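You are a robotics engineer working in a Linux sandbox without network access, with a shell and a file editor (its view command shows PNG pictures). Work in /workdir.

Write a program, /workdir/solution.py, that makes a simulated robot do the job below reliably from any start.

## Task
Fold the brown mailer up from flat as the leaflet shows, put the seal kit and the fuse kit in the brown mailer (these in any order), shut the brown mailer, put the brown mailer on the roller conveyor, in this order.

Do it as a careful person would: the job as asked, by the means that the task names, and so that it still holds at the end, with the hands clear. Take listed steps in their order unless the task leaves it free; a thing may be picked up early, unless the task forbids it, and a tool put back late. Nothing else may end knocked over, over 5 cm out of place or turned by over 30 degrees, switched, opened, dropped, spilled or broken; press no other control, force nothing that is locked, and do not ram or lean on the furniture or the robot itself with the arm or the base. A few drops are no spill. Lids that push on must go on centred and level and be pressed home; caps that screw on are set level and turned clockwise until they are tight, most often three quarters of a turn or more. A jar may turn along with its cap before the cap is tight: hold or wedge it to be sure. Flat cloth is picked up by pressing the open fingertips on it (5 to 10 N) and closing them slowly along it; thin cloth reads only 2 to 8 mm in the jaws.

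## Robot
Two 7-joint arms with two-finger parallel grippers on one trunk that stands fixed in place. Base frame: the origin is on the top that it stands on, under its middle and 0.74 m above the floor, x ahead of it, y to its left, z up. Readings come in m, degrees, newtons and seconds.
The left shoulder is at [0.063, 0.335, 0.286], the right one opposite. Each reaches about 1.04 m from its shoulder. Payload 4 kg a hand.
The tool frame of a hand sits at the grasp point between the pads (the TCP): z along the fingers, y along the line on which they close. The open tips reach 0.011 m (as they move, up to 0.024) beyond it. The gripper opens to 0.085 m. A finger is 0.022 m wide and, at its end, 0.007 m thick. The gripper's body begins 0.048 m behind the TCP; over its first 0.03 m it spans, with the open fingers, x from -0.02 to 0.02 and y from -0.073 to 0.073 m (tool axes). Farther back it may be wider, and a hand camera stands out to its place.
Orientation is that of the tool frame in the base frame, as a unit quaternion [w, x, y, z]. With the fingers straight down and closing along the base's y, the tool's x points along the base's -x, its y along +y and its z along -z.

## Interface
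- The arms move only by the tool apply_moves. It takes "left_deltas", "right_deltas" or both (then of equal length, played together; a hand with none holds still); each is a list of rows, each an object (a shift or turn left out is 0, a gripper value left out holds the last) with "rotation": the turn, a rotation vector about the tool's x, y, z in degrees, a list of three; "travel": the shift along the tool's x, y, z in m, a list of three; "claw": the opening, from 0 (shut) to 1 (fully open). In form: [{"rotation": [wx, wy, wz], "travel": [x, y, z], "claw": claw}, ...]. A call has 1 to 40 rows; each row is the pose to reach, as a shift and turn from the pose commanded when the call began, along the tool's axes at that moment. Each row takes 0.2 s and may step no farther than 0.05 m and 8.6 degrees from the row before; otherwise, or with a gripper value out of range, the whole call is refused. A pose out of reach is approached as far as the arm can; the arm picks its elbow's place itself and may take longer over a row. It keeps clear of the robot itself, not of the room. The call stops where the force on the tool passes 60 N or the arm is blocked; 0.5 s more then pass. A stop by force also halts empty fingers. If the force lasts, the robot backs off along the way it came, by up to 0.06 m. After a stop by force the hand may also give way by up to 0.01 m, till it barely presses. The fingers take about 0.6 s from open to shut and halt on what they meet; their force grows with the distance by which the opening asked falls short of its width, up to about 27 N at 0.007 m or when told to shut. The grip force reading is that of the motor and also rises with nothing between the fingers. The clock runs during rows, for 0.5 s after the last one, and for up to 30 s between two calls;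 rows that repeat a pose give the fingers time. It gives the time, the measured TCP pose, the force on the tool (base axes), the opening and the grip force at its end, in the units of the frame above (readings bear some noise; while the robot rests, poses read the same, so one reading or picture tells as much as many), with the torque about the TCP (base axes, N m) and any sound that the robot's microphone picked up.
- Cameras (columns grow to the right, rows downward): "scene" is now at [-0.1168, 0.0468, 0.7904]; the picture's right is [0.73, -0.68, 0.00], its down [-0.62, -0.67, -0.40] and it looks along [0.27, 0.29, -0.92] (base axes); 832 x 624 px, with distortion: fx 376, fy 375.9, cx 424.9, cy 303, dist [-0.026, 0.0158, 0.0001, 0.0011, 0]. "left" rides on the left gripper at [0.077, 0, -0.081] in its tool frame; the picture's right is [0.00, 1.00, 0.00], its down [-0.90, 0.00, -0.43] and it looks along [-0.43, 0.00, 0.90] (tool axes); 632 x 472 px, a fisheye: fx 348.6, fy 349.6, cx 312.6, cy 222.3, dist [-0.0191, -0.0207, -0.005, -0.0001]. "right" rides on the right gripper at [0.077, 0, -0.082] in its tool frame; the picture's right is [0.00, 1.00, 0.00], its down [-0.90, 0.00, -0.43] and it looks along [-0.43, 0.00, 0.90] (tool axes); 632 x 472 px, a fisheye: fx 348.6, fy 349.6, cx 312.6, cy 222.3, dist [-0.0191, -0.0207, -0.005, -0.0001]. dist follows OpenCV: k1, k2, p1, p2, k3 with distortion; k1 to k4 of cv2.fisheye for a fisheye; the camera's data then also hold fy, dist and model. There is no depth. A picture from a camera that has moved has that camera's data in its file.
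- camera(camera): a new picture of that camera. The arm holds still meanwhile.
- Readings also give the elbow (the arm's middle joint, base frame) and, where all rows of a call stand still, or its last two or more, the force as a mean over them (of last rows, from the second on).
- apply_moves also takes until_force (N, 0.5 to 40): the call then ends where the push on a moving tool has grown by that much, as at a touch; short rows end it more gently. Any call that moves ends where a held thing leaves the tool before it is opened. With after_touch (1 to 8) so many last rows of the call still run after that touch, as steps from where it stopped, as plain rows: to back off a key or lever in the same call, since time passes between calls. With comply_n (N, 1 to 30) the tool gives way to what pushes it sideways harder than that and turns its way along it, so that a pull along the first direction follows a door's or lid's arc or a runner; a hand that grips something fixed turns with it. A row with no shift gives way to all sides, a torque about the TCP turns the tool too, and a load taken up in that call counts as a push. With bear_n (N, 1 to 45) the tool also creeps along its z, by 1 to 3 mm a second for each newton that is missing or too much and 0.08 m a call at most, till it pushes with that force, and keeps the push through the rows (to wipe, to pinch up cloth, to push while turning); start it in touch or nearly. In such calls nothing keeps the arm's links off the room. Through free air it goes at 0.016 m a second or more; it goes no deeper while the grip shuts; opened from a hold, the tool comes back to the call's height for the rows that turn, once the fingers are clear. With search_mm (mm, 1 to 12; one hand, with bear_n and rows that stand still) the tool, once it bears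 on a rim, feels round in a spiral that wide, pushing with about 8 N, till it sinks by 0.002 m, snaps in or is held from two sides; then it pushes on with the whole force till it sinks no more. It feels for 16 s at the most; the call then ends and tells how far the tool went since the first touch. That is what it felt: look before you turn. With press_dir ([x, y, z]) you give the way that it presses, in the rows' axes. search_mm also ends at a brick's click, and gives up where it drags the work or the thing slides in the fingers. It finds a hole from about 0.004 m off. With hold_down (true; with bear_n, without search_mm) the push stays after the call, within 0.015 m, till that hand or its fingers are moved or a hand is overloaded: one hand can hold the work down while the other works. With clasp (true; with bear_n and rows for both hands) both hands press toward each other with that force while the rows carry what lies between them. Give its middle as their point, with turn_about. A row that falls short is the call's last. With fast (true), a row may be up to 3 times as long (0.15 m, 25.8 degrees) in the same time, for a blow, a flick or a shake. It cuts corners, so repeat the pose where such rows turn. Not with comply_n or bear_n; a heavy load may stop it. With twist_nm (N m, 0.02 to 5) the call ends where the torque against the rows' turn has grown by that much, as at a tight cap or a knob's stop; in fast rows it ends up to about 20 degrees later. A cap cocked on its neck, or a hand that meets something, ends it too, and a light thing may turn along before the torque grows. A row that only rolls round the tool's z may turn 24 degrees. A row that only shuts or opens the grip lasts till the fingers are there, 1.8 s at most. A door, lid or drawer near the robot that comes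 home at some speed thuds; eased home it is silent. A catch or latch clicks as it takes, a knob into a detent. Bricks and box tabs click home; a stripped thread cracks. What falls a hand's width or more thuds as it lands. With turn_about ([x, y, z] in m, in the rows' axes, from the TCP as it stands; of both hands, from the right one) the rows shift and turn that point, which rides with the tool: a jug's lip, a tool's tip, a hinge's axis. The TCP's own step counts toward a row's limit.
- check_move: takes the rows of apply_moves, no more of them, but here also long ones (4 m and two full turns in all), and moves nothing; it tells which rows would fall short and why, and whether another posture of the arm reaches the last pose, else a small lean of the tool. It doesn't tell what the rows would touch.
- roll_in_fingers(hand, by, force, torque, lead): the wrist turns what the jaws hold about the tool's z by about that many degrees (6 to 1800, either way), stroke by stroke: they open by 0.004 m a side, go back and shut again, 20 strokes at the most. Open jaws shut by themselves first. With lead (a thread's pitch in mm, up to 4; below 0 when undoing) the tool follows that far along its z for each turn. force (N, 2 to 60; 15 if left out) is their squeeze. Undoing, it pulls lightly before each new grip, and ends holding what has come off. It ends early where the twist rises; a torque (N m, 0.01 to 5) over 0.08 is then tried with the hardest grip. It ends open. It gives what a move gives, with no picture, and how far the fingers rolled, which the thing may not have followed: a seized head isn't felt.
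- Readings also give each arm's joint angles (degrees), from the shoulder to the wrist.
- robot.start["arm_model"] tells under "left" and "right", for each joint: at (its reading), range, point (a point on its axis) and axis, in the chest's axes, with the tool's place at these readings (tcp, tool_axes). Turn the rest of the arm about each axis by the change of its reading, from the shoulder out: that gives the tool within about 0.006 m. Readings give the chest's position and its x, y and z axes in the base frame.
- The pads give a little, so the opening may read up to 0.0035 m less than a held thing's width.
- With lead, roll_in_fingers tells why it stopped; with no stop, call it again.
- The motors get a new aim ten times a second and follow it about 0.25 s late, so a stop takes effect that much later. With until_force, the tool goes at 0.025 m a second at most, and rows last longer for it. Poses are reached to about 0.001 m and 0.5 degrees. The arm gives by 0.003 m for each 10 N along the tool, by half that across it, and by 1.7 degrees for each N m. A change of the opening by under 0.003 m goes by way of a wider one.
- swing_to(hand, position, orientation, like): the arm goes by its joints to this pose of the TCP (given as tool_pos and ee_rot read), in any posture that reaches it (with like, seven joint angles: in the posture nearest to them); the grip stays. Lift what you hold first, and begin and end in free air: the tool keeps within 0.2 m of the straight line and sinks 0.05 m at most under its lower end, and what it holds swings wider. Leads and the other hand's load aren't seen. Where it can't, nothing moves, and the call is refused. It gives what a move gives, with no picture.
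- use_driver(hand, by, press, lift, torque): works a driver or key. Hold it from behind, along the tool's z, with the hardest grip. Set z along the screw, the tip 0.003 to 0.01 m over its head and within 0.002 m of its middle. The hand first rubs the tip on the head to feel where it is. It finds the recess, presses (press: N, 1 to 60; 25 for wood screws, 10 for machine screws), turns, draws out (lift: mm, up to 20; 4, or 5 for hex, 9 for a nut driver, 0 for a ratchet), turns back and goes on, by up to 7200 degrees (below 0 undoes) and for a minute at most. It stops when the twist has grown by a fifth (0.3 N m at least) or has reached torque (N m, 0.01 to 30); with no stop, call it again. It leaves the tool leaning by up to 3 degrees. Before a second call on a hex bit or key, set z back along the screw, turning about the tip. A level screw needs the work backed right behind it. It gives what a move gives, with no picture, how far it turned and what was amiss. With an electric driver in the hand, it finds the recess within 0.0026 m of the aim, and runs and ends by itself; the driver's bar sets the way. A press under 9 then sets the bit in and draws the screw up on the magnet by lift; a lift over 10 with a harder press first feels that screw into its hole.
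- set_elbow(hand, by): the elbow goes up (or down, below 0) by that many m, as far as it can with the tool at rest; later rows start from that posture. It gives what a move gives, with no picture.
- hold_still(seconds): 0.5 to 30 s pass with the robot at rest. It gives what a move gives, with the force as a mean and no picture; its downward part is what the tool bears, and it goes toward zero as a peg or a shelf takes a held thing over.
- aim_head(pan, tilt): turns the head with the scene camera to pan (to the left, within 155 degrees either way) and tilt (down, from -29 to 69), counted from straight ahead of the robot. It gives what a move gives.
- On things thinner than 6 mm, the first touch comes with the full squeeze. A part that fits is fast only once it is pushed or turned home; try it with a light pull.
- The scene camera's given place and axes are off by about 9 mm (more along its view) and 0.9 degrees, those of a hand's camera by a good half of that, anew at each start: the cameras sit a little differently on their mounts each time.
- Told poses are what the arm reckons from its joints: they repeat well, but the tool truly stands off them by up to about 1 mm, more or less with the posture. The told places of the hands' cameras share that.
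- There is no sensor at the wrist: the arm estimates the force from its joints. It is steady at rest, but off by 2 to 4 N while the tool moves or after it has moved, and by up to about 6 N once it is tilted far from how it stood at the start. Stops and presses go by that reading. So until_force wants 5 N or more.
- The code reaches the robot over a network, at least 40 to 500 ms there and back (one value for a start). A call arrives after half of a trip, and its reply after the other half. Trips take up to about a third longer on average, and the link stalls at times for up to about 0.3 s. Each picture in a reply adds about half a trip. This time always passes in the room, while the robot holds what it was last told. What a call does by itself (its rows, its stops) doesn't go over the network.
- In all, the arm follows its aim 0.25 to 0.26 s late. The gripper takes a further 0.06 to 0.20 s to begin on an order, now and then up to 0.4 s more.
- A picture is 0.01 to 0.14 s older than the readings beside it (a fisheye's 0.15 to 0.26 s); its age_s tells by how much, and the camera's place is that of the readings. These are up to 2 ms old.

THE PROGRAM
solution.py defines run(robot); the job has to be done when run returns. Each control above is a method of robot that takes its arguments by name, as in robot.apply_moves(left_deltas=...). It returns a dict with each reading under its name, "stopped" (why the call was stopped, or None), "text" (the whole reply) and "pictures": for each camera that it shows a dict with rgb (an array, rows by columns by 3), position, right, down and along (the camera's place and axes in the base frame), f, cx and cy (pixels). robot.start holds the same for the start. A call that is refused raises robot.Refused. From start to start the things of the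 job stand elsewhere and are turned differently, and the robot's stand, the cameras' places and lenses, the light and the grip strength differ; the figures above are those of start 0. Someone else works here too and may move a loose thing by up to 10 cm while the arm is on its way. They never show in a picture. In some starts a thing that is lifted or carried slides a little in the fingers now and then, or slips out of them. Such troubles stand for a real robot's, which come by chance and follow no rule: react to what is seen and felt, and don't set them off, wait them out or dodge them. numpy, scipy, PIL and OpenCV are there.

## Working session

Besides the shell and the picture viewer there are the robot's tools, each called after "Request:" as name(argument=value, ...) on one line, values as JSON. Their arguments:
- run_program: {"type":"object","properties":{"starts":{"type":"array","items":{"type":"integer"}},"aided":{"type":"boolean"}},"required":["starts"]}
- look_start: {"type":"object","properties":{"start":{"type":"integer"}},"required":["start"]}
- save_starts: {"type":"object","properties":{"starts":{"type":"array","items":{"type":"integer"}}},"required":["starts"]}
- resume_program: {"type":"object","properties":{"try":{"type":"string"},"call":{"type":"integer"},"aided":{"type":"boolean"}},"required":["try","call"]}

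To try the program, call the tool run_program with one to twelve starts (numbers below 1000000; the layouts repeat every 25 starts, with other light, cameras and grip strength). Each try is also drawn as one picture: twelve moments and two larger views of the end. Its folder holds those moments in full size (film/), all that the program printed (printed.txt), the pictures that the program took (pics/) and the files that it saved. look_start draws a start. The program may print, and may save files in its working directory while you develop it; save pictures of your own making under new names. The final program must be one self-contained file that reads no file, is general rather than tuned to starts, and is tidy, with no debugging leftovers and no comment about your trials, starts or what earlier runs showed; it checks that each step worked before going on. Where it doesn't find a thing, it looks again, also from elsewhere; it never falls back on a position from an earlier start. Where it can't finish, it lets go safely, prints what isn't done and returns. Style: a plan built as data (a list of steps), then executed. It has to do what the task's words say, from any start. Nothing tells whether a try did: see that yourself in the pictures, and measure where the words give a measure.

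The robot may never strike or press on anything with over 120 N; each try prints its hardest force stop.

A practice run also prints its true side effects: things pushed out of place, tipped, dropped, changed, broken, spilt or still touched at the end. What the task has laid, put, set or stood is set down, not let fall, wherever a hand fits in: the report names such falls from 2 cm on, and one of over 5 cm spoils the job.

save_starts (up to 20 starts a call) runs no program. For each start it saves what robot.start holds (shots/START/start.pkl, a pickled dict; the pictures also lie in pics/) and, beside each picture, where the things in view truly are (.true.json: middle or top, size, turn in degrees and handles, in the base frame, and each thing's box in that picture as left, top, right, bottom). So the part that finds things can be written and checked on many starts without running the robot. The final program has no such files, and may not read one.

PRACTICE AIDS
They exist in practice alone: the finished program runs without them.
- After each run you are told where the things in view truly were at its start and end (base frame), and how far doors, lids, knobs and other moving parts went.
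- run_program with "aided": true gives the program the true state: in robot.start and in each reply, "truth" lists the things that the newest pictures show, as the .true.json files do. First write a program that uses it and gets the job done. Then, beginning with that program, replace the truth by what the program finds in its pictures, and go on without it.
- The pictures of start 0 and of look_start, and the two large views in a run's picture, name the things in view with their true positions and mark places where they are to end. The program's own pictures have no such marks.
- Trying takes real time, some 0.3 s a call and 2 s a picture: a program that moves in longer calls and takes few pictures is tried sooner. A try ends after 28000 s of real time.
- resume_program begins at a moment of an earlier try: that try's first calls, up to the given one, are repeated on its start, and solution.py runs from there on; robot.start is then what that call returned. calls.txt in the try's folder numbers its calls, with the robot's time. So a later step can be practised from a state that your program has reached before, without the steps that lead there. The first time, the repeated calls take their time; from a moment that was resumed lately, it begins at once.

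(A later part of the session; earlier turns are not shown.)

```bash
cd /workdir; cat s/c_fold.py
```

```text
# ---------------------------------------------------------------- folding

# Card keeps about 0.6 of a fold that is held for a while, so each crease is taken well beyond its place.
CREASE_SECONDS = 15
ROLL_Y = -0.015
LEDGE_CLAW = 0.55
LEDGE_OFFSET = OPENING / 2 * LEDGE_CLAW + FINGER_THICKNESS / 2


def on_panel(lengths, angles):
    """Reach, height and slope at the end of a chain of panels, on the outer face of the last one."""
    slopes = np.cumsum(angles)
    reach, height = sum(polar(slope, length) for length, slope in zip(lengths, slopes))
    down, out = polar(slopes[-1], CARD / 2)
    return reach + out, CARD / 2 + height - down, slopes[-1]


def hold(arms, eyes, hand, pose, force=35):
    """Sets the fingertips on the mailer in this pose and leaves them pressing there."""
    above = pose.shifted(0.009 * UP)
    arms.travel(hand, above.backed(0.1))
    arms.move(hand, above.backed(0.07))
    eyes.confirm(hand)
    touched_early = arms.feel(hand, above, 8)
    expect(not touched_early and arms.feel(hand, above.shifted(-0.022 * UP)), "the holding hand did not land where it should")
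    arms.bear(hand, force)
    eyes.confirm(hand)


class Flap:
    """A flat flap that one hand lifts off the table: it lies along -y of `hinge` and is `length` long.

    The first finger to touch it is the one toward `first` times x of `hinge`.
    """

    def __init__(self, arms, hand, hinge, length, first=1):
        self.arms, self.hand, self.hinge, self.length, self.first = arms, hand, hinge, length, first
        self.tool = hinge.down(-Y)

    def finger(self, which, reach, height, lean=0.0, roll=0.0, yaw=0.0):
        """The pose that has the leading edge of a fingertip (first +1, second -1, 0 between them) at this spot."""
        across, offset = self.hinge.way(1, 0, 0), which * self.first * LEDGE_OFFSET
        tool = turn(across, lean) @ turn(self.hinge.way(0, -1, 0), self.first * roll) @ turn(UP, self.first * yaw) @ self.tool
        return tip_at(self.hinge.point(offset, -reach, height), tool, LEDGE_CLAW,
                      -FINGER_HALF_WIDTH, offset * np.sign(self.tool[:, 1] @ across))

    def get_under(self):
        """One fingertip pushes on the cut edge and raises it by friction; the other slips in below."""
        arms, hand, edge = self.arms, self.hand, self.length
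        arms.travel(hand, self.finger(1, edge + 0.008, 0.08, yaw=6))
        arms.move(hand, self.finger(1, edge + 0.008, 0.006, yaw=6))
        arms.settle(hand)
        for _ in range(2):
            arms.feel(hand, self.finger(1, edge + 0.008, -0.003, yaw=6), 5)
            low = max(arms.measured(hand).tip[2], -0.001) + 0.0005
            if low < 0.0017:
                break
        expect(low < 0.0027, "the fingers came down on the flap, not beside it")
        beside = self.finger(1, edge + 0.008, low, yaw=6)
        arms.move(hand, beside, beside)
        if arms.feel(hand, self.finger(1, edge - 0.007, low, yaw=6), 5, step=0.001):
            self.hinge = self.hinge.child(0, (arms.measured(hand).p - beside.p) @ self.hinge.way(0, 1, 0) - 0.006)
        edge -= 0.0038
        arms.move(hand, self.finger(1, edge, low, yaw=6), step=0.003, pause=1)
        arms.move(hand, self.finger(1, edge, low + 0.0095, roll=9, yaw=6), self.finger(1, edge, low + 0.0095, roll=9),
                  self.finger(-1, edge, low + 0.001, roll=9, yaw=-6), step=0.002, twist=2)

    def lifting(self, reach, height, lean, progress, depth):
        """A pose with the second finger `depth` under the edge; the hand comes square as `progress` goes to 1."""
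        left = 1 - min(1.0, progress)
        return self.finger(-1, reach - 0.003 * left, height, lean, 9 * left, -6 * left).backed(-depth)


def raise_front_wall(arms, eyes, hand):
    """Lifts the wall by its edge and folds it over."""
    box = eyes.box
    flap = Flap(arms, hand, box.child(0, -FLOOR_Y), WALL)

    def pushing(angle):
        return flap.finger(0, *on_panel([0.047], [angle])[:2], lean=22)

    hold(arms, eyes, OTHER[hand], tip_at(box.point(0, 0.025, CARD), box.down(Y, 0, 11), 1.0), 30)
    flap.get_under()
    arms.move(hand, *[flap.lifting(*(polar(a, WALL) + vec(0, CARD / 2)), min(22, 0.6 * (a - 10)), (a - 10) / 30, 0.009)
                      for a in range(20, 71, 10)], step=0.004, twist=3)
    arms.move(hand, *map(pushing, np.linspace(80, 157, 12)))
    arms.wait(CREASE_SECONDS)
    arms.move(hand, *map(pushing, np.linspace(150, 70, 8)), pushing(70).shifted(0.08 * UP))


def raise_back_wall(arms, eyes, hand):
    """Lifts the wall by the far end of the lid, lets it sink back, and then folds it over from low behind."""
    box = eyes.box
    flap = Flap(arms, hand, box.child(0, FLOOR_Y, 180), WALL + LID + TUCK - 0.0003)

    def lifting(angle, depth):
        reach, height, slope = on_panel((WALL, LID, TUCK), (angle, min(0.42 * angle, 13), min(0.12 * angle, 3)))
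        lean = min(1.2 * slope, 35)
        if slope < 90 - lean:
            return flap.lifting(reach, height + CARD / 2, lean, slope / 16, depth)
        return flap.lifting(*(vec(reach, height) - polar(slope, depth)), lean, 1, 0)

    def pushing(angle, radius=0.046):
        reach, height, _ = on_panel([radius], [angle])
        tool = turn(flap.hinge.way(1, 0, 0), np.interp(angle, (60, 150), (43, 35))) @ flap.tool
        return tip_at(flap.hinge.point(0, -reach, height), tool, 0, -FINGER_HALF_WIDTH)

    hold(arms, eyes, OTHER[hand], tip_at(box.point(0, -0.018, CARD), box.down(-Y, 0, -15), 1.0), 30)
    if eyes.folds.get("back", 0) < 30:
        flap.get_under()
        arms.move(hand, *[lifting(a, 0.011 + 0.0001 * a) for a in (4, 8, 12, 16, 20, 25, 30, 35, *np.linspace(40, 98, 9))],
                  step=0.02, twist=3)
        arms.move(hand, *[lifting(a, 0.02) for a in np.linspace(90, 20, 8)])
    else:
        arms.travel(hand, pushing(15, 0.25))
    arms.move(hand, pushing(20, 0.22), pushing(7, 0.17), pushing(28), step=0.015)
    arms.move(hand, *map(pushing, np.linspace(32, 166, 28)))
    arms.wait(CREASE_SECONDS)
    arms.move(hand, *map(pushing, np.linspace(160, 55, 10)), pushing(25, 0.06), pushing(8, 0.17), pushing(15, 0.25), pushing(40, 0.31))


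def floor_hold(box, side, away, lean):
    """The pose that holds the floor down, `away` from its middle, while the other hand works at one end."""
    return tip_at(box.point(-away * side, 0.01, CARD), box.down(-side * X - 0.75 * Y, -lean * side, 4), 0)


def fold_ears(arms, eyes, hand, side):
    """Swings the two ears of one end inward, pushing low down with the shut fingers."""
    box = eyes.box

    def at(x, y, z):
        return tip_at(box.point(side * x, y, z), box.down(-Y, side * 44, np.interp(y, (-0.06, 0.02), (10, 0))), 0)

    def pushing(wall, angle):
        cos, sin = polar(angle)
        off = CARD / 2 + 0.005 * abs(sin) + FINGER_HALF_WIDTH * abs(cos)
        return at(EAR_X + 0.039 * cos + off * sin, wall * (FLOOR_Y - 0.039 * sin + off * cos), 0.009)

    hold(arms, eyes, OTHER[hand], floor_hold(box, side, 0.02, 0))
    arms.travel(hand, at(0.15, -0.04, 0.1))
    for wall in (-1, 1):
        arms.move(hand, at(0.152, wall * 0.06, 0.02), at(0.15, wall * 0.106, 0.015), at(0.117, wall * 0.106, 0.009))
        arms.move(hand, *[pushing(wall, a) for a in np.linspace(-20, 155, 22)], pause=15)
        arms.move(hand, *[pushing(wall, a) for a in np.linspace(155, 70, 8)], at(0.14, 0, 0.02))
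    arms.move(hand, at(0.15, 0, 0.1))


def raise_side(arms, box, hand, side):
    """Stands the outer wall up against the ears and breaks the two creases at its top."""
    length = SIDE_WALL + RIM + INNER_WALL + 0.002
    flap = Flap(arms, hand, box.child(side * FLOOR_X, 0, 90 * side), length, -side)
    flap.get_under()
    arms.move(hand, *[flap.lifting(*(polar(a, length) + vec(0, CARD / 2)), min(a / 2, 15), a / 20, 0.012)
                      for a in (8, 12, 16, 20, 30, 40, 50, 60, 70)], step=0.008, twist=3)
    folds = ((80, 0, 0.047), (90, 0, 0.047), (93, 10, 0.047), (93, 25, 0.047), (93, 45, 0.047), (93, 60, 0.04),
             (93, 70, 0.03), (93, 80, 0.022), (93, 90, 0.018))
    arms.move(hand, *[flap.finger(0, *on_panel((SIDE_WALL, RIM, out), (wall, top / 2, top / 2))[:2], lean=15)
                      for wall, top, out in folds], step=0.005, pause=2)
    pose = arms.aim[hand]
    arms.move(hand, *[pose.shifted(box.way(side * x, 0, z)) for x, z in ((0, 0.04), (0.03, 0.06), (0.09, 0.06))], step=0.01)


def roll_side(arms, box, hand, side):
    """With the jaws astride the wall, combs the inner wall down and pinches it against the outer one."""
    outside = FLOOR_X + CARD / 2

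    def astride(x, z, lean, gap, back=0.0):
        tool = box.down(Y, lean * side)
        inner = np.sign(tool[:, 1] @ box.way(-side, 0, 0))
        return tip_at(box.point(side * x, ROLL_Y, z), tool, gap / OPENING, 0, inner * (gap / 2 + back))

    def folding(wall, top, out, clear=0.0):
        reach, height, slope = on_panel((SIDE_WALL, RIM, out), (wall, top / 2, top / 2))
        return astride(FLOOR_X + reach + clear, height + clear, 15, 0.06, np.interp(slope, (150, 180), (FINGER_THICKNESS, 0)))

    arms.travel(hand, folding(45, 50, 0.04, 0.04))
    arms.move(hand, folding(45, 50, 0.04), folding(60, 60, 0.04), folding(75, 70, 0.035), folding(88, 80, 0.03), step=0.008)
    comb = ((0.06, 0.064, 15, 0.105), (0.062, 0.06, 14, 0.094), (0.062, 0.054, 9, 0.09), (0.06, 0.044, 4, outside),
            (0.059, 0.034, 0, outside), (0.058, 0.014, 0, outside))
    arms.move(hand, *[astride(x, z, lean, outer - x) for x, z, lean, outer in comb], step=0.003)
    for z, gap in ((0.015, 0.024), (0.016, 0.016), (0.017, 0.008), (0.018, 0)):
        held = max(min(gap + 0.004, arms.width(hand)), DOUBLE_WALL)
        arms.move(hand, astride(outside - held, z, 0, held).opened(gap / OPENING), step=0.003, pause=2)
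    expect(0.007 < arms.width(hand) < 0.013, "the inner wall did not come down against the outer one")


def latch_side(arms, box, hand, side):
    """Strokes the pinched inner wall down, and presses on its rim, till the tabs click into the floor."""
    tool = box.down(Y)

    def astride(z, gap):
        middle = box.point(side * (FLOOR_X + CARD / 2 - DOUBLE_WALL / 2), ROLL_Y, z)
        return tip_at(middle, tool, DOUBLE_WALL / OPENING).opened(gap / OPENING)

    def on_rim(z):
        return tip_at(box.point(side * 0.079, ROLL_Y, z), tool, 0)

    for _ in range(3):
        arms.move(hand, astride(0.009, 0), step=0.002, pause=2)
        arms.move(hand, astride(0.009, 0.005), astride(0.007, 0.005), astride(0.007, 0.008), step=0.001, pause=3)
        arms.move(hand, astride(0.012, 0.03), pause=2)
        arms.move(hand, astride(0.085, 0.03))
        arms.move(hand, on_rim(0.085), pause=2)
        arms.move(hand, on_rim(0.066), on_rim(0.053), step=0.003, pause=2)
        arms.move(hand, on_rim(0.085))
        if arms.sounds.count("click") >= 2:
            return
        arms.move(hand, astride(0.085, 0.05), pause=1)
        arms.move(hand, astride(0.018, 0.05), astride(0.018, 0), pause=4)
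    raise Trouble("the tabs did not click home")


def fold_side(arms, eyes, hand, side):
    """Makes the double wall at one end."""
    hold(arms, eyes, OTHER[hand], floor_hold(eyes.box, side, 0.04, 6))
    if eyes.folds.get(("inner", side), 0) < 15 or eyes.folds["outer", side] < 30:
        raise_side(arms, eyes.box, hand, side)
    roll_side(arms, eyes.box, hand, side)
    latch_side(arms, eyes.box, hand, side)


class Lid(NamedTuple):
    """The lid's axes when it is `angle` forward of upright: across it, off its inner face, and along it."""
    box: Frame
    angle: float

    @staticmethod
    def seen_by(eyes):
        return Lid(eyes.box, eyes.folds["back"] + eyes.folds["lid"] - 90)

    def way(self, across, off, along):
        return self.box.axes @ turn(X, self.angle) @ vec(across, -off, along)

    def point(self, across, off, along):
        return self.box.point(0, FLOOR_Y + 0.001, CARD / 2 + WALL) + self.way(across, off, along)

    def from_side(self, side, out, off, along, gap, back=0.0):
        """The pose astride an end of the lid, with a spot of the fingertip before it, `back` behind its pad, at this place.

        `out` counts from the wing's crease, `off` from the lid's middle plane and `along` from the lid's own crease.
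        """
        cos, sin = polar(35)
        tool = axes(-self.way(side * cos, 0, sin), self.way(side * sin, 0, -cos))
        front = np.sign(tool[:, 1] @ self.way(0, 1, 0))
        return tip_at(self.point(side * (WING_X + out), off, along), tool, gap / OPENING, -FINGER_HALF_WIDTH, front * (gap / 2 + back))


def crease_tuck(arms, eyes, hand, side):
    """While the other hand pinches the lid by one end, the shut fingers swing the tuck flap round."""
    lid, holder, tool = Lid.seen_by(eyes), OTHER[hand], eyes.box.down(Y, 0, 20)

    def astride(out, gap):
        return lid.from_side(side, out, gap / 2, 0.062, gap)

    def swinging(angle, radius=0.04):
        out, off = polar(angle, radius) + polar(angle - 90, CARD / 2)
        edge = np.interp(angle, (70, 110), (-FINGER_HALF_WIDTH, FINGER_HALF_WIDTH))
        return tip_at(lid.point(side * 0.025, off, LID + out), tool, 0, edge)

    arms.travel(holder, astride(0.08, 0.05))
    eyes.confirm(holder)
    arms.move(holder, astride(-0.019, 0.05), step=0.015)
    arms.move(holder, astride(-0.019, CARD).opened(0), pause=4)
    expect(0.001 < arms.width(holder) < 0.005, "the lid is not between the fingers")
    arms.travel(hand, swinging(-15, 0.09))
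    arms.move(hand, swinging(-25), step=0.015)
    arms.move(hand, *map(swinging, np.linspace(3, 132, 20)), step=0.005, pause=14)
    arms.move(hand, *map(swinging, np.linspace(125, 50, 8)), swinging(30, 0.09))
    arms.move(holder, astride(-0.019, 0.04), pause=2)
    arms.move(holder, astride(0.08, 0.04), step=0.015)


def crease_wing(arms, eyes, hand, side):
    """One finger swings the wing round, allowing for the lid's give; then the jaws press it back toward the lid."""
    box, lid = eyes.box, Lid.seen_by(eyes)

    def pose(out, off, gap, back=0.0, give=0.0):
        return lid._replace(angle=lid.angle + give).from_side(side, out, off, 0.042, gap, back)

    def swinging(angle):
        out, off = polar(angle, np.interp(angle, (0, 100), (0.038, 0.032))) + polar(angle - 90, CARD / 2)
        return pose(out, off, np.interp(angle, (0, 90), (0.005, 0.06)), np.interp(angle, (60, 120), (FINGER_THICKNESS, 0)),
                    np.interp(angle, (0, 30, 60, 90, 130), (10, 20, 22, 14, 5)))

    hold(arms, eyes, OTHER[hand], tip_at(box.point(-0.035 * side, -0.016, CARD), box.down(-side * X + 0.2 * Y, -7 * side, -2), 0))
    arms.travel(hand, pose(0.11, -0.026, 0.005))
    arms.move(hand, pose(0.038, -0.026, 0.005), step=0.015)
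    arms.move(hand, *map(swinging, np.linspace(0, 135, 24)), pose(-0.033, 0.02, 0.03), step=0.005)
    arms.move(hand, pose(-0.033, 0.0105, 0.012), step=0.003, pause=20)
    arms.move(hand, pose(-0.033, 0.06, 0.08), step=0.006, pause=2)
    arms.move(hand, pose(0.06, 0.06, 0.08), step=0.015)


def shut_lid(arms, eyes, hand, side):
    """While the other hand holds the rim at one end, one finger pushes the lid over and the other guides the tuck flap in."""
    box, lid, across = eyes.box, Lid.seen_by(eyes), -side * 0.012

    def jaws(lean):
        tool = box.down(-side * X, 0, lean)
        return tool, np.sign(tool[:, 1] @ box.way(0, 1, 0))

    def pushing(angle, along, gap=OPENING):
        tool, rear = jaws(np.clip(-angle, 0, 25))
        return tip_at(Lid(box, angle).point(across, -CARD / 2, along), tool, gap / OPENING, 0, rear * gap / 2)

    def tucking(angle, tuck, radius, lean):
        now, (tool, rear) = Lid(box, angle), jaws(lean)
        out, off = polar(tuck, radius) + polar(tuck - 90, CARD / 2)
        gap = (off + CARD / 2) / (rear * tool[:, 1] @ now.way(0, -1, 0))
        return tip_at(now.point(across, off, LID + out), tool, gap / OPENING, 0, -rear * gap / 2)

    start = min(lid.angle, 50) - 14
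    arms.travel(hand, pushing(start, 0.088).backed(0.09))
    on_rim = tip_at(box.point(side * 0.0845, -0.01, 0.0625), box.down(side * X, 29 * side, 24), 0, -FINGER_HALF_WIDTH)
    hold(arms, eyes, OTHER[hand], on_rim, 20)
    arms.move(hand, pushing(start, 0.088))
    arms.move(hand, *[pushing(a, 0.088) for a in np.linspace(start, 56, 22)], step=0.008)
    arms.move(hand, pushing(56, 0.088, 0.05), pause=1)
    for fold in ((56, 55, 0.034, 0), (57, 75, 0.034, 0), (58, 95, 0.033, -3), (58, 114, 0.031, -5), (63, 112, 0.029, -5),
                 (69, 106, 0.026, -5)):
        arms.move(hand, tucking(*fold), step=0.003, pause=2)
    for push in ((70, 0.05, 0.075), (78, 0.07, 0.06), (86, 0.075, 0.052), (92, 0.075, 0.052)):
        arms.move(hand, pushing(*push), step=0.004, pause=1)
    arms.let_go()
    arms.wait(8)
    arms.move(hand, arms.aim[hand].shifted(0.06 * UP), step=0.01)
```

```bash
cd /workdir; cat s/d_pack.py s/e_plan.py s/dev.py
```

```text
# ---------------------------------------------------------------- moving the mailer on the table

def drag_once(arms, box, shift):
    """Presses on the flat blank and strokes it by `shift`; it follows by a bit under half of that."""
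    def stroke(along, yaw, lean):
        start = box.point(0, along, CARD) - 0.27 * shift
        return [tip_at(start + part * shift, Frame(0, 0, yaw).down(X, lean), 0) for part in np.linspace(0, 1, 5)]

    hand, *choice = max(itertools.product(HANDS, (0, 0.03, 0.083), range(0, 360, 45), (0, -20, 20)),
                        key=lambda c: min(0.025, path_leeway(c[0], stroke(*c[1:]))) - c[1] / 20 - abs(c[3]) / 5000)
    start = stroke(*choice)[0]
    arms.travel(hand, start.shifted(0.02 * UP))
    expect(arms.feel(hand, start.shifted(-0.005 * UP)), "the fingers did not meet the blank")
    pose = arms.aim[hand]
    arms.play({hand: arms.rows(hand, [pose, pose.shifted(shift)], step=0.008)}, bear_n=8, press_dir=(pose.axes.T @ -UP).tolist())
    arms.move(hand, arms.aim[hand].shifted(0.05 * UP))


def drag(arms, eyes, stops):
    """Draws the flat blank to each stop in turn; its heading is left as it comes."""
    for stop in stops:
        for _ in range(8):
            need = stop.point(0, 0, 0) - eyes.box.point(0, 0, 0)
            if np.linalg.norm(need) < 0.012:
                break
            drag_once(arms, eyes.box, unit(need) * min(0.19, np.linalg.norm(need) / 0.45))
            arms.withdraw()
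            eyes.find_mailer()
        else:
            raise Trouble("the blank does not follow the fingers")


def slide(arms, eyes, stops):
    """Takes the front wall between the fingers of the hand that is best placed and slides the mailer through the stops."""
    box = eyes.box

    def pinching(grip, frame, z=0.03, claw=0.0):
        _, along, camera, lean = grip
        tool = frame.down(camera * X, lean, -1)
        return tip_at(frame.point(along, -FLOOR_Y - 0.0005, 0.03), tool, claw).backed((z - 0.03) / -tool[2, 2])

    frames = [a.toward(b, t) for a, b in zip([box] + stops, stops) for t in np.linspace(0, 1, 12)]
    grip = max(itertools.product(HANDS, (-0.05, -0.025, 0.025, 0.05), (1, -1), (0, -12, 12)),
               key=lambda g: path_leeway(g[0], [pinching(g, f, claw=0.4) for f in frames]) - abs(g[3]) / 4000)
    hand = grip[0]
    arms.travel(hand, pinching(grip, box, 0.09, 0.4))
    eyes.confirm(hand)
    expect(not arms.feel(hand, pinching(grip, box, claw=0.4), 10, 0.005), "the fingers came down on the front wall")
    arms.move(hand, pinching(grip, box), pause=3)
    expect(0.001 < arms.width(hand) < 0.005, "the front wall is not between the fingers")
    arms.move(hand, *[pinching(grip, f) for f in frames], step=0.012, twist=4)
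    arms.move(hand, pinching(grip, stops[-1], claw=0.4), pause=2)
    arms.move(hand, pinching(grip, stops[-1], 0.11, 0.4))
    eyes.box = stops[-1]
    arms.withdraw()
    expect(eyes.find_mailer().near(stops[-1], 0.012, 5), "the mailer did not slide to its place")


def bring(arms, eyes, way):
    """Takes the mailer along what is left of a way, unless it stands at the end of it."""
    end, flat = way[-1], eyes.folds.get("front", 0) < 70

    def remoteness(frame):
        return np.hypot(frame.x - end.x, frame.y - end.y) + (0 if flat else 0.0025 * abs(wrap(frame.yaw - end.yaw)))

    if remoteness(eyes.box) > 0.016:
        (drag if flat else slide)(arms, eyes, [stop for stop in way if remoteness(stop) < remoteness(eyes.box)])


# ---------------------------------------------------------------- the kits

class Transfer(NamedTuple):
    """A way to move a kit, held across its width with the camera toward its x."""
    hand: str
    shift: float    # of the grip, along the kit
    lean: float     # of the hand, along the kit
    tilt: float     # of the hand, across the kit
    start: Frame
    end: Frame

    def pose(self, place, base, gap):
        """The hand's pose for a kit whose underside is at the height `base`."""
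        height = base + 0.007 + FINGER_HALF_WIDTH * 0.6 * abs(np.sin(np.radians(self.lean)))
        return tip_at(place.point(self.shift, 0, height), place.down(X, self.lean, self.tilt), gap / OPENING)

    def path(self, via, base, height, gap):
        """The poses that lift the kit to `height`, carry it over by way of a spot and lower it to just above `base`."""
        middle = self.start.toward(self.end, 0.5)
        middle = Frame(*via, middle.yaw) if via else middle
        over = [a.toward(b, t) for a, b in ((self.start, middle), (middle, self.end)) for t in np.linspace(0, 1, 4)]
        return [self.pose(self.start, 0, gap), *(self.pose(place, height, gap) for place in over), self.pose(self.end, base + 0.012, gap)]


def move_kit(arms, eyes, kit, target, via, base, height, holds):
    """Picks a kit up from the table, in whichever of the holds leaves most room, and sets it down at the target."""
    wide = kit.width + 0.02

    def merit(way):
        room = min(leeway(way.hand, way.pose(way.start, up, wide)) for up in (0, 0.1))
        room = min(room, path_leeway(way.hand, way.path(via, base, height, wide))) if room > 0 else room - 1
        awkward = abs(way.shift) / 4 + abs(way.lean) / 5000 + abs(way.tilt) / 1000 + abs(wrap(way.start.yaw - way.end.yaw)) / 1e5
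        return 3 * min(0.018, room) - awkward

    place = eyes.place_of(kit)
    del eyes.kits[kit]
    for _ in range(3):
        way = max((Transfer(hand, *held, place.child(0, 0, first), target.child(0, 0, last))
                   for hand, held, first, last in itertools.product(HANDS, holds, (0, 180), (0, 180))), key=merit)
        hand = way.hand
        expect(path_leeway(hand, way.path(via, base, height, wide)) > -0.005, f"the {kit.name} is out of reach")
        arms.rest(OTHER[hand], 75)
        arms.travel(hand, way.pose(way.start, 0.1, wide))
        arms.wait(0.5)
        expect(place := eyes.kit_in(eyes.view(hand), kit, way.start, 0.13), f"the {kit.name} is not where it was")
        place = place._replace(yaw=way.start.yaw + wrap(2 * (place.yaw - way.start.yaw)) / 2)
        if place.near(way.start, 0.015, 10):
            break
        arms.rest(hand)
    else:
        raise Trouble(f"the {kit.name} does not keep its place")

    way = way._replace(start=place)
    grasp, *path = (pose.opened(0) for pose in way.path(via, base, height, kit.width))
    arms.move(hand, way.pose(place, 0.03, wide))
    expect(not arms.feel(hand, way.pose(place, 0, wide), 8, 0.004), f"the fingers came down on the {kit.name}")
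    arms.move(hand, grasp, pause=2)
    expect(abs(arms.width(hand) - kit.width) < 0.006, f"the {kit.name} is not between the fingers")
    stopped = arms.play({hand: arms.rows(hand, path, step=0.018)})
    expect(not stopped and arms.width(hand) > kit.width / 2, f"the {kit.name} did not get there: {stopped}")
    arms.feel(hand, path[-1].shifted(-0.018 * UP), 5)
    loose = arms.aim[hand].shifted(0.001 * UP).opened((kit.width + 0.005) / OPENING)
    arms.move(hand, loose, pause=3)
    arms.move(hand, loose.shifted(0.1 * UP), step=0.015)
    return hand


def beside_mast(place):
    return place.x < 0.06


def park_kit(arms, eyes, kit, spot, via):
    """Puts a kit down out of the way of the folding; one that lies beside the mast is first drawn clear of it."""
    holds = list(itertools.product((0, -0.02, 0.02), (0, -14, 14, -28, 28, -38, 38, -48, 48), (0, -8, 8)))
    place = eyes.place_of(kit)
    for target, over in [(place._replace(x=0.17), ()), (spot, via)] if beside_mast(place) else [(spot, via)]:
        hand = move_kit(arms, eyes, kit, target, over, 0, 0.03, holds)
        arms.wait(0.5)
        expect(place := eyes.kit_in(eyes.view(hand), kit, target, 0.03), f"the {kit.name} does not lie where it was put")
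        eyes.kits[kit] = place


def pack_kit(arms, eyes, kit, yaw, base):
    """Lays a kit in the middle of the open mailer, coming in over the end that is nearer to it."""
    if not eyes.is_packed(kit):
        box, place = eyes.box, eyes.place_of(kit)
        via = min((box.child(0.22 * side, 0) for side in (1, -1)), key=lambda end: np.hypot(end.x - place.x, end.y - place.y))
        move_kit(arms, eyes, kit, box.child(0, 0.001, yaw), via[:2], base, 0.085, [(0, 0, 0)])
        arms.withdraw()
        expect(eyes.is_packed(kit), f"the {kit.name} is not seen in the mailer")


# ---------------------------------------------------------------- carrying the mailer

class Clasp(NamedTuple):
    """The shut mailer between the two hands: its place, the height of its floor, and how far each hand presses in."""
    place: Frame
    base: float
    squeeze: float

    def toward(self, other, part):
        return Clasp(self.place.toward(other.place, part), *(a + part * (b - a) for a, b in zip(self[1:], other[1:])))

    def pose(self, hand, far_hand):
        """The pose of a hand against its end; the hand that is farther from the conveyor leans far out."""
        box, side = self.place, -SIGN[hand]
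        tool = turn(box.way(-1, 0, 0), 28) @ box.down(-side * X, side * (42 if hand == far_hand else 6))
        return tip_at(box.point(side * (FLOOR_X + CARD / 2 - self.squeeze), 0, self.base + 0.034), tool, 0.55, FINGER_HALF_WIDTH)


def carry_to_conveyor(arms, eyes, conveyor, via):
    """Clasps the mailer by its ends, lifts it round the arm's foot by way of two spots and sets it down on the rollers."""
    box, goal, tight = eyes.box, Frame(min(conveyor.x + 0.14, 0.18), conveyor.y, -90), 0.006
    far_hand = "right" if conveyor.y > 0 else "left"

    def go(*stops, step=0.015, **options):
        clasps = []
        for a, b in zip(stops, stops[1:]):
            length = np.linalg.norm([a.place.x - b.place.x, a.place.y - b.place.y, a.base - b.base, wrap(a.place.yaw - b.place.yaw) / 200])
            count = int(length / step + abs(a.squeeze - b.squeeze) / 0.002) + 1
            clasps += [a.toward(b, part) for part in np.arange(1, count + 1) / count]
        return arms.play({hand: [clasp.pose(hand, far_hand) for clasp in clasps] for hand in HANDS}, **options)

    def shift(shifts, **options):
        return arms.play({hand: arms.rows(hand, [arms.aim[hand].shifted(shifts[hand])], 0.003) for hand in HANDS}, **options)

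    def held():
        barely = [Clasp(box, 0, 0.6 * tight).pose(hand, far_hand).p for hand in HANDS]
        return np.linalg.norm(arms.measured("left").p - arms.measured("right").p) > np.linalg.norm(barely[0] - barely[1])

    expect(all(leeway(hand, Clasp(box, 0, -0.02).pose(hand, far_hand)) > 0 for hand in HANDS), "the mailer is out of reach")
    for hand in HANDS:
        arms.travel(hand, Clasp(box, 0.08, -0.02).pose(hand, far_hand))
    eyes.confirm(far_hand)
    expect(not go(Clasp(box, 0.08, -0.02), Clasp(box, 0, -0.02), step=0.005, until_force=10), "a hand came down on the mailer")
    try:
        go(Clasp(box, 0, -0.02), Clasp(box, 0, tight), Clasp(box, 0, tight), Clasp(box, 0.015, tight), step=0.005)
        expect(held(), "the mailer is not between the hands")
        stopped = go(Clasp(box, 0.015, tight), Clasp(box, 0.18, tight), *(Clasp(Frame(*spot, goal.yaw), 0.2, tight) for spot in via),
                     Clasp(goal._replace(x=max(goal.x, 0.2)), 0.16, tight), Clasp(goal, 0.1, tight), Clasp(goal, ROLLER_TOP + 0.025, tight))
        expect(not stopped and held(), f"the mailer did not get to the conveyor: {stopped}")
    finally:
        if held():
            depth = min(arms.aim[hand].tip[2] for hand in HANDS) - 0.025
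            shift({hand: -depth * UP for hand in HANDS}, until_force=6)
        shift({hand: 0.025 * SIGN[hand] * Y for hand in HANDS})
    arms.play({hand: arms.rows(hand, [arms.aim[hand].shifted(0.1 * UP)]) for hand in HANDS})
    arms.withdraw()
    expect(eyes.is_on_conveyor(goal), "the mailer is not seen on the conveyor")


# ---------------------------------------------------------------- the plan

class Bench(NamedTuple):
    """Where the work is done. A way is a list of frames to slide the mailer through; it is worked on at the last one."""
    parking: list       # where the kits wait, the farther spot first
    parking_via: tuple  # the spot they are carried over on the way there, if any
    front: tuple        # hand, way
    back: tuple         # hand, way
    ears: list          # hand, side, way
    sides: list         # hand, side, way
    tuck: tuple         # hand, side, way
    wings: list         # hand, side, way
    packing: list       # way
    shutting: tuple     # hand, side, way
    carrying: list      # the spots that the shut mailer is carried over


TURNED_LEFT, TURNED_RIGHT, SQUARE = Frame(0.19, 0, -46), Frame(0.19, 0, -134), Frame(0.2, 0, -90)

OPEN_BENCH = Bench(
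    parking=[Frame(0.175, -0.347, 0), Frame(0.165, -0.262, 0)], parking_via=(),
    front=("left", [Frame(0.215, 0.14, 90)]), back=("left", [Frame(0.215, 0.03, 20), Frame(0.208, 0.005, -30), TURNED_LEFT]),
    ears=[("right", 1, [TURNED_LEFT]), ("left", -1, [SQUARE, TURNED_RIGHT])],
    sides=[("left", -1, [TURNED_RIGHT]), ("right", 1, [SQUARE, TURNED_LEFT])],
    tuck=("right", -1, [SQUARE]), wings=[("right", 1, [SQUARE]), ("left", -1, [SQUARE])],
    packing=[SQUARE], shutting=("left", 1, [SQUARE]), carrying=[(0.29, 0.12), (0.3, 0.4)])

LEAFLET_BENCH = OPEN_BENCH


class Step(NamedTuple):
    """What is to be done, along which way the mailer is brought first, and the folds that it must show afterwards.

    A fold below zero is one that bends back in passing: it is measured, but not asked for.
    """
    says: str
    act: Callable
    args: tuple
    way: list = []
    folds: dict = {}


def make_plan(bench, kits, conveyor):
    """The steps of the job, in the leaflet's order."""
    def both_ears(wall, angle):
        return {(wall + " ear", side): angle for side in (1, -1)}

    def parking_order(kit):
        return beside_mast(kits[kit]), np.hypot(kits[kit].x - bench.parking[0].x, kits[kit].y - bench.parking[0].y)

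    return [
        *(Step(f"put the {kit.name} aside", park_kit, (kit, spot, bench.parking_via))
          for kit, spot in zip(sorted(kits, key=parking_order), bench.parking)),
        Step("raise the front wall", raise_front_wall, bench.front[:1], bench.front[1], {"front": 92, **both_ears("front", -28)}),
        Step("raise the back wall", raise_back_wall, bench.back[:1], bench.back[1], {"back": 90, "lid": -41, **both_ears("back", -40)}),
        *(Step("fold in the ears of one end", fold_ears, (hand, side), way, {("front ear", side): 86, ("back ear", side): 86})
          for hand, side, way in bench.ears),
        *(Step("roll in the wall of one end", fold_side, (hand, side), way, {("outer", side): 90, ("rim", side): 88, ("inner", side): 91})
          for hand, side, way in bench.sides),
        Step("bend the tuck flap", crease_tuck, bench.tuck[:2], bench.tuck[2], {"tuck": 74}),
        *(Step("bend a wing of the lid", crease_wing, (hand, side), way, {("wing", side): 94}) for hand, side, way in bench.wings),
        Step("put the fuse kit in the mailer", pack_kit, (FUSE_KIT, 90, CARD), bench.packing),
        Step("put the seal kit in the mailer", pack_kit, (SEAL_KIT, 0, CARD + KIT_HEIGHT), bench.packing),
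        Step("shut the mailer", shut_lid, bench.shutting[:2], bench.shutting[2], {"lid": 90}),
        Step("put the mailer on the conveyor", carry_to_conveyor, (conveyor, bench.carrying))]


def survey(arms, eyes):
    """Looks the table over and makes the plan."""
    arms.note(arms.robot.aim_head(pan=0, tilt=66))
    arms.withdraw()
    eyes.calibrate(2)
    eyes.note_clutter()
    kits = {kit: eyes.place_of(kit) for kit in (FUSE_KIT, SEAL_KIT)}
    return make_plan(LEAFLET_BENCH if eyes.leaflet_ahead() else OPEN_BENCH, kits, eyes.find_conveyor())


def perform(arms, eyes, step, again):
    """Does one step and checks the folds that it should leave."""
    if step.way or step.folds or again:
        eyes.find_mailer({crease: eyes.folds.get(crease, 0) for crease in step.folds} if again else {})
    if step.way:
        bring(arms, eyes, step.way)
    step.act(arms, eyes, *step.args)
    arms.withdraw()
    if step.folds:
        eyes.find_mailer(step.folds)
        wrong = [crease for crease, angle in step.folds.items() if angle > 0 and abs(eyes.folds[crease] - angle) > 18]
        expect(not wrong, f"these folds are not as they should be: {wrong}")


def persist(arms, what, action):
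    """Tries an action up to three times, drawing the hands back after each failure."""
    for attempt in range(3):
        try:
            return action(attempt > 0)
        except (Trouble, arms.robot.Refused) as trouble:
            print(f"Could not {what}: {trouble}.")
            arms.withdraw(broken_off=True)
    raise Trouble(f"could not {what}")


def run(robot):
    arms = Arms(robot)
    eyes, plan = Eyes(robot, arms), []
    try:
        plan = persist(arms, "look the table over", lambda again: survey(arms, eyes))
        while plan:
            arms.sounds = ""
            persist(arms, plan[0].says, lambda again: perform(arms, eyes, plan[0], again))
            plan.pop(0)
        print("The mailer is folded, packed, shut and on the conveyor.")
    except (Trouble, robot.Refused) as trouble:
        print(f"Stopped: {trouble}. Not done: {'; '.join(step.says for step in plan) or 'the whole job'}.")


np.set_printoptions(suppress=True,precision=4,linewidth=200)
SHORT={'brown mailer ':'','left ':'L','right ':'R',' wall':'','front':'F','back':'B',' ear':'e','outer':'o','inner':'i','lid wing':'w','tuck flap':'tuck',' top':'t'}
DEV={'known':{}}
def truth(cams):
    arms=DEV['arms']; d={}
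    for c in cams:
        r=arms.robot.camera(camera=c); t=r.get('truth',[])
        DEV.setdefault('shots',[]).append((c,round(arms.reading['time']),{k:v for k,v in r['pictures'][c].items() if k!='rgb'},t)); __import__('pickle').dump(DEV['shots'],open('shots.pkl','wb'))
        if isinstance(t,dict): t=t.get('things',t)
        for x in t: d[x['name']]=x
    return d
def DEBUG(tag,*hands,cams=None):
    arms=DEV['arms']
    if DEV.get('mock'): return
    t=f"{tag} t={arms.reading['time']:.0f}"
    for h in hands:
        t+=f" |{h[0]} e={((arms.measured(h).p-arms.aim[h].p)*1000).round().astype(int)} F={arms.force(h).round().astype(int)} w={arms.width(h)}"
    d=truth(cams or hands[:1] or ('scene',)); m=d.get('brown mailer',{}); t+=f" | {m.get('centre')} {m.get('yaw')}"
    if m.get('tilt'): t+=f" tilt {m['tilt']}"
    for n,x in sorted(d.items()):
        if 'mailer' in n and 'now' in x:
            for a,c in SHORT.items(): n=n.replace(a,c)
            if abs(DEV['known'].get(n,0)-x['now'])>0.7: t+=f" {n}={x['now']:.0f}"; DEV['known'][n]=x['now']
    print(t.replace(', 0.002]',']').replace('wallt','t')); return d
def true_frame(cams,name='brown mailer'):
    for c in cams:
        m=truth((c,)).get(name)
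        if m: return Frame(*m['centre'][:2],m['yaw'])
def begin(robot):
    arms=DEV['arms']=Arms(robot); note=arms.note
    def noisy(reply):
        for k,v in reply.items():
            if 'reach' in k or 'clear' in k or k=='heard': print('  !',round(reply.get('time',0)),k[:30],str(v)[:110],reply.get('stopped') or '')
        return note(reply)
    arms.note=noisy
    return arms
```

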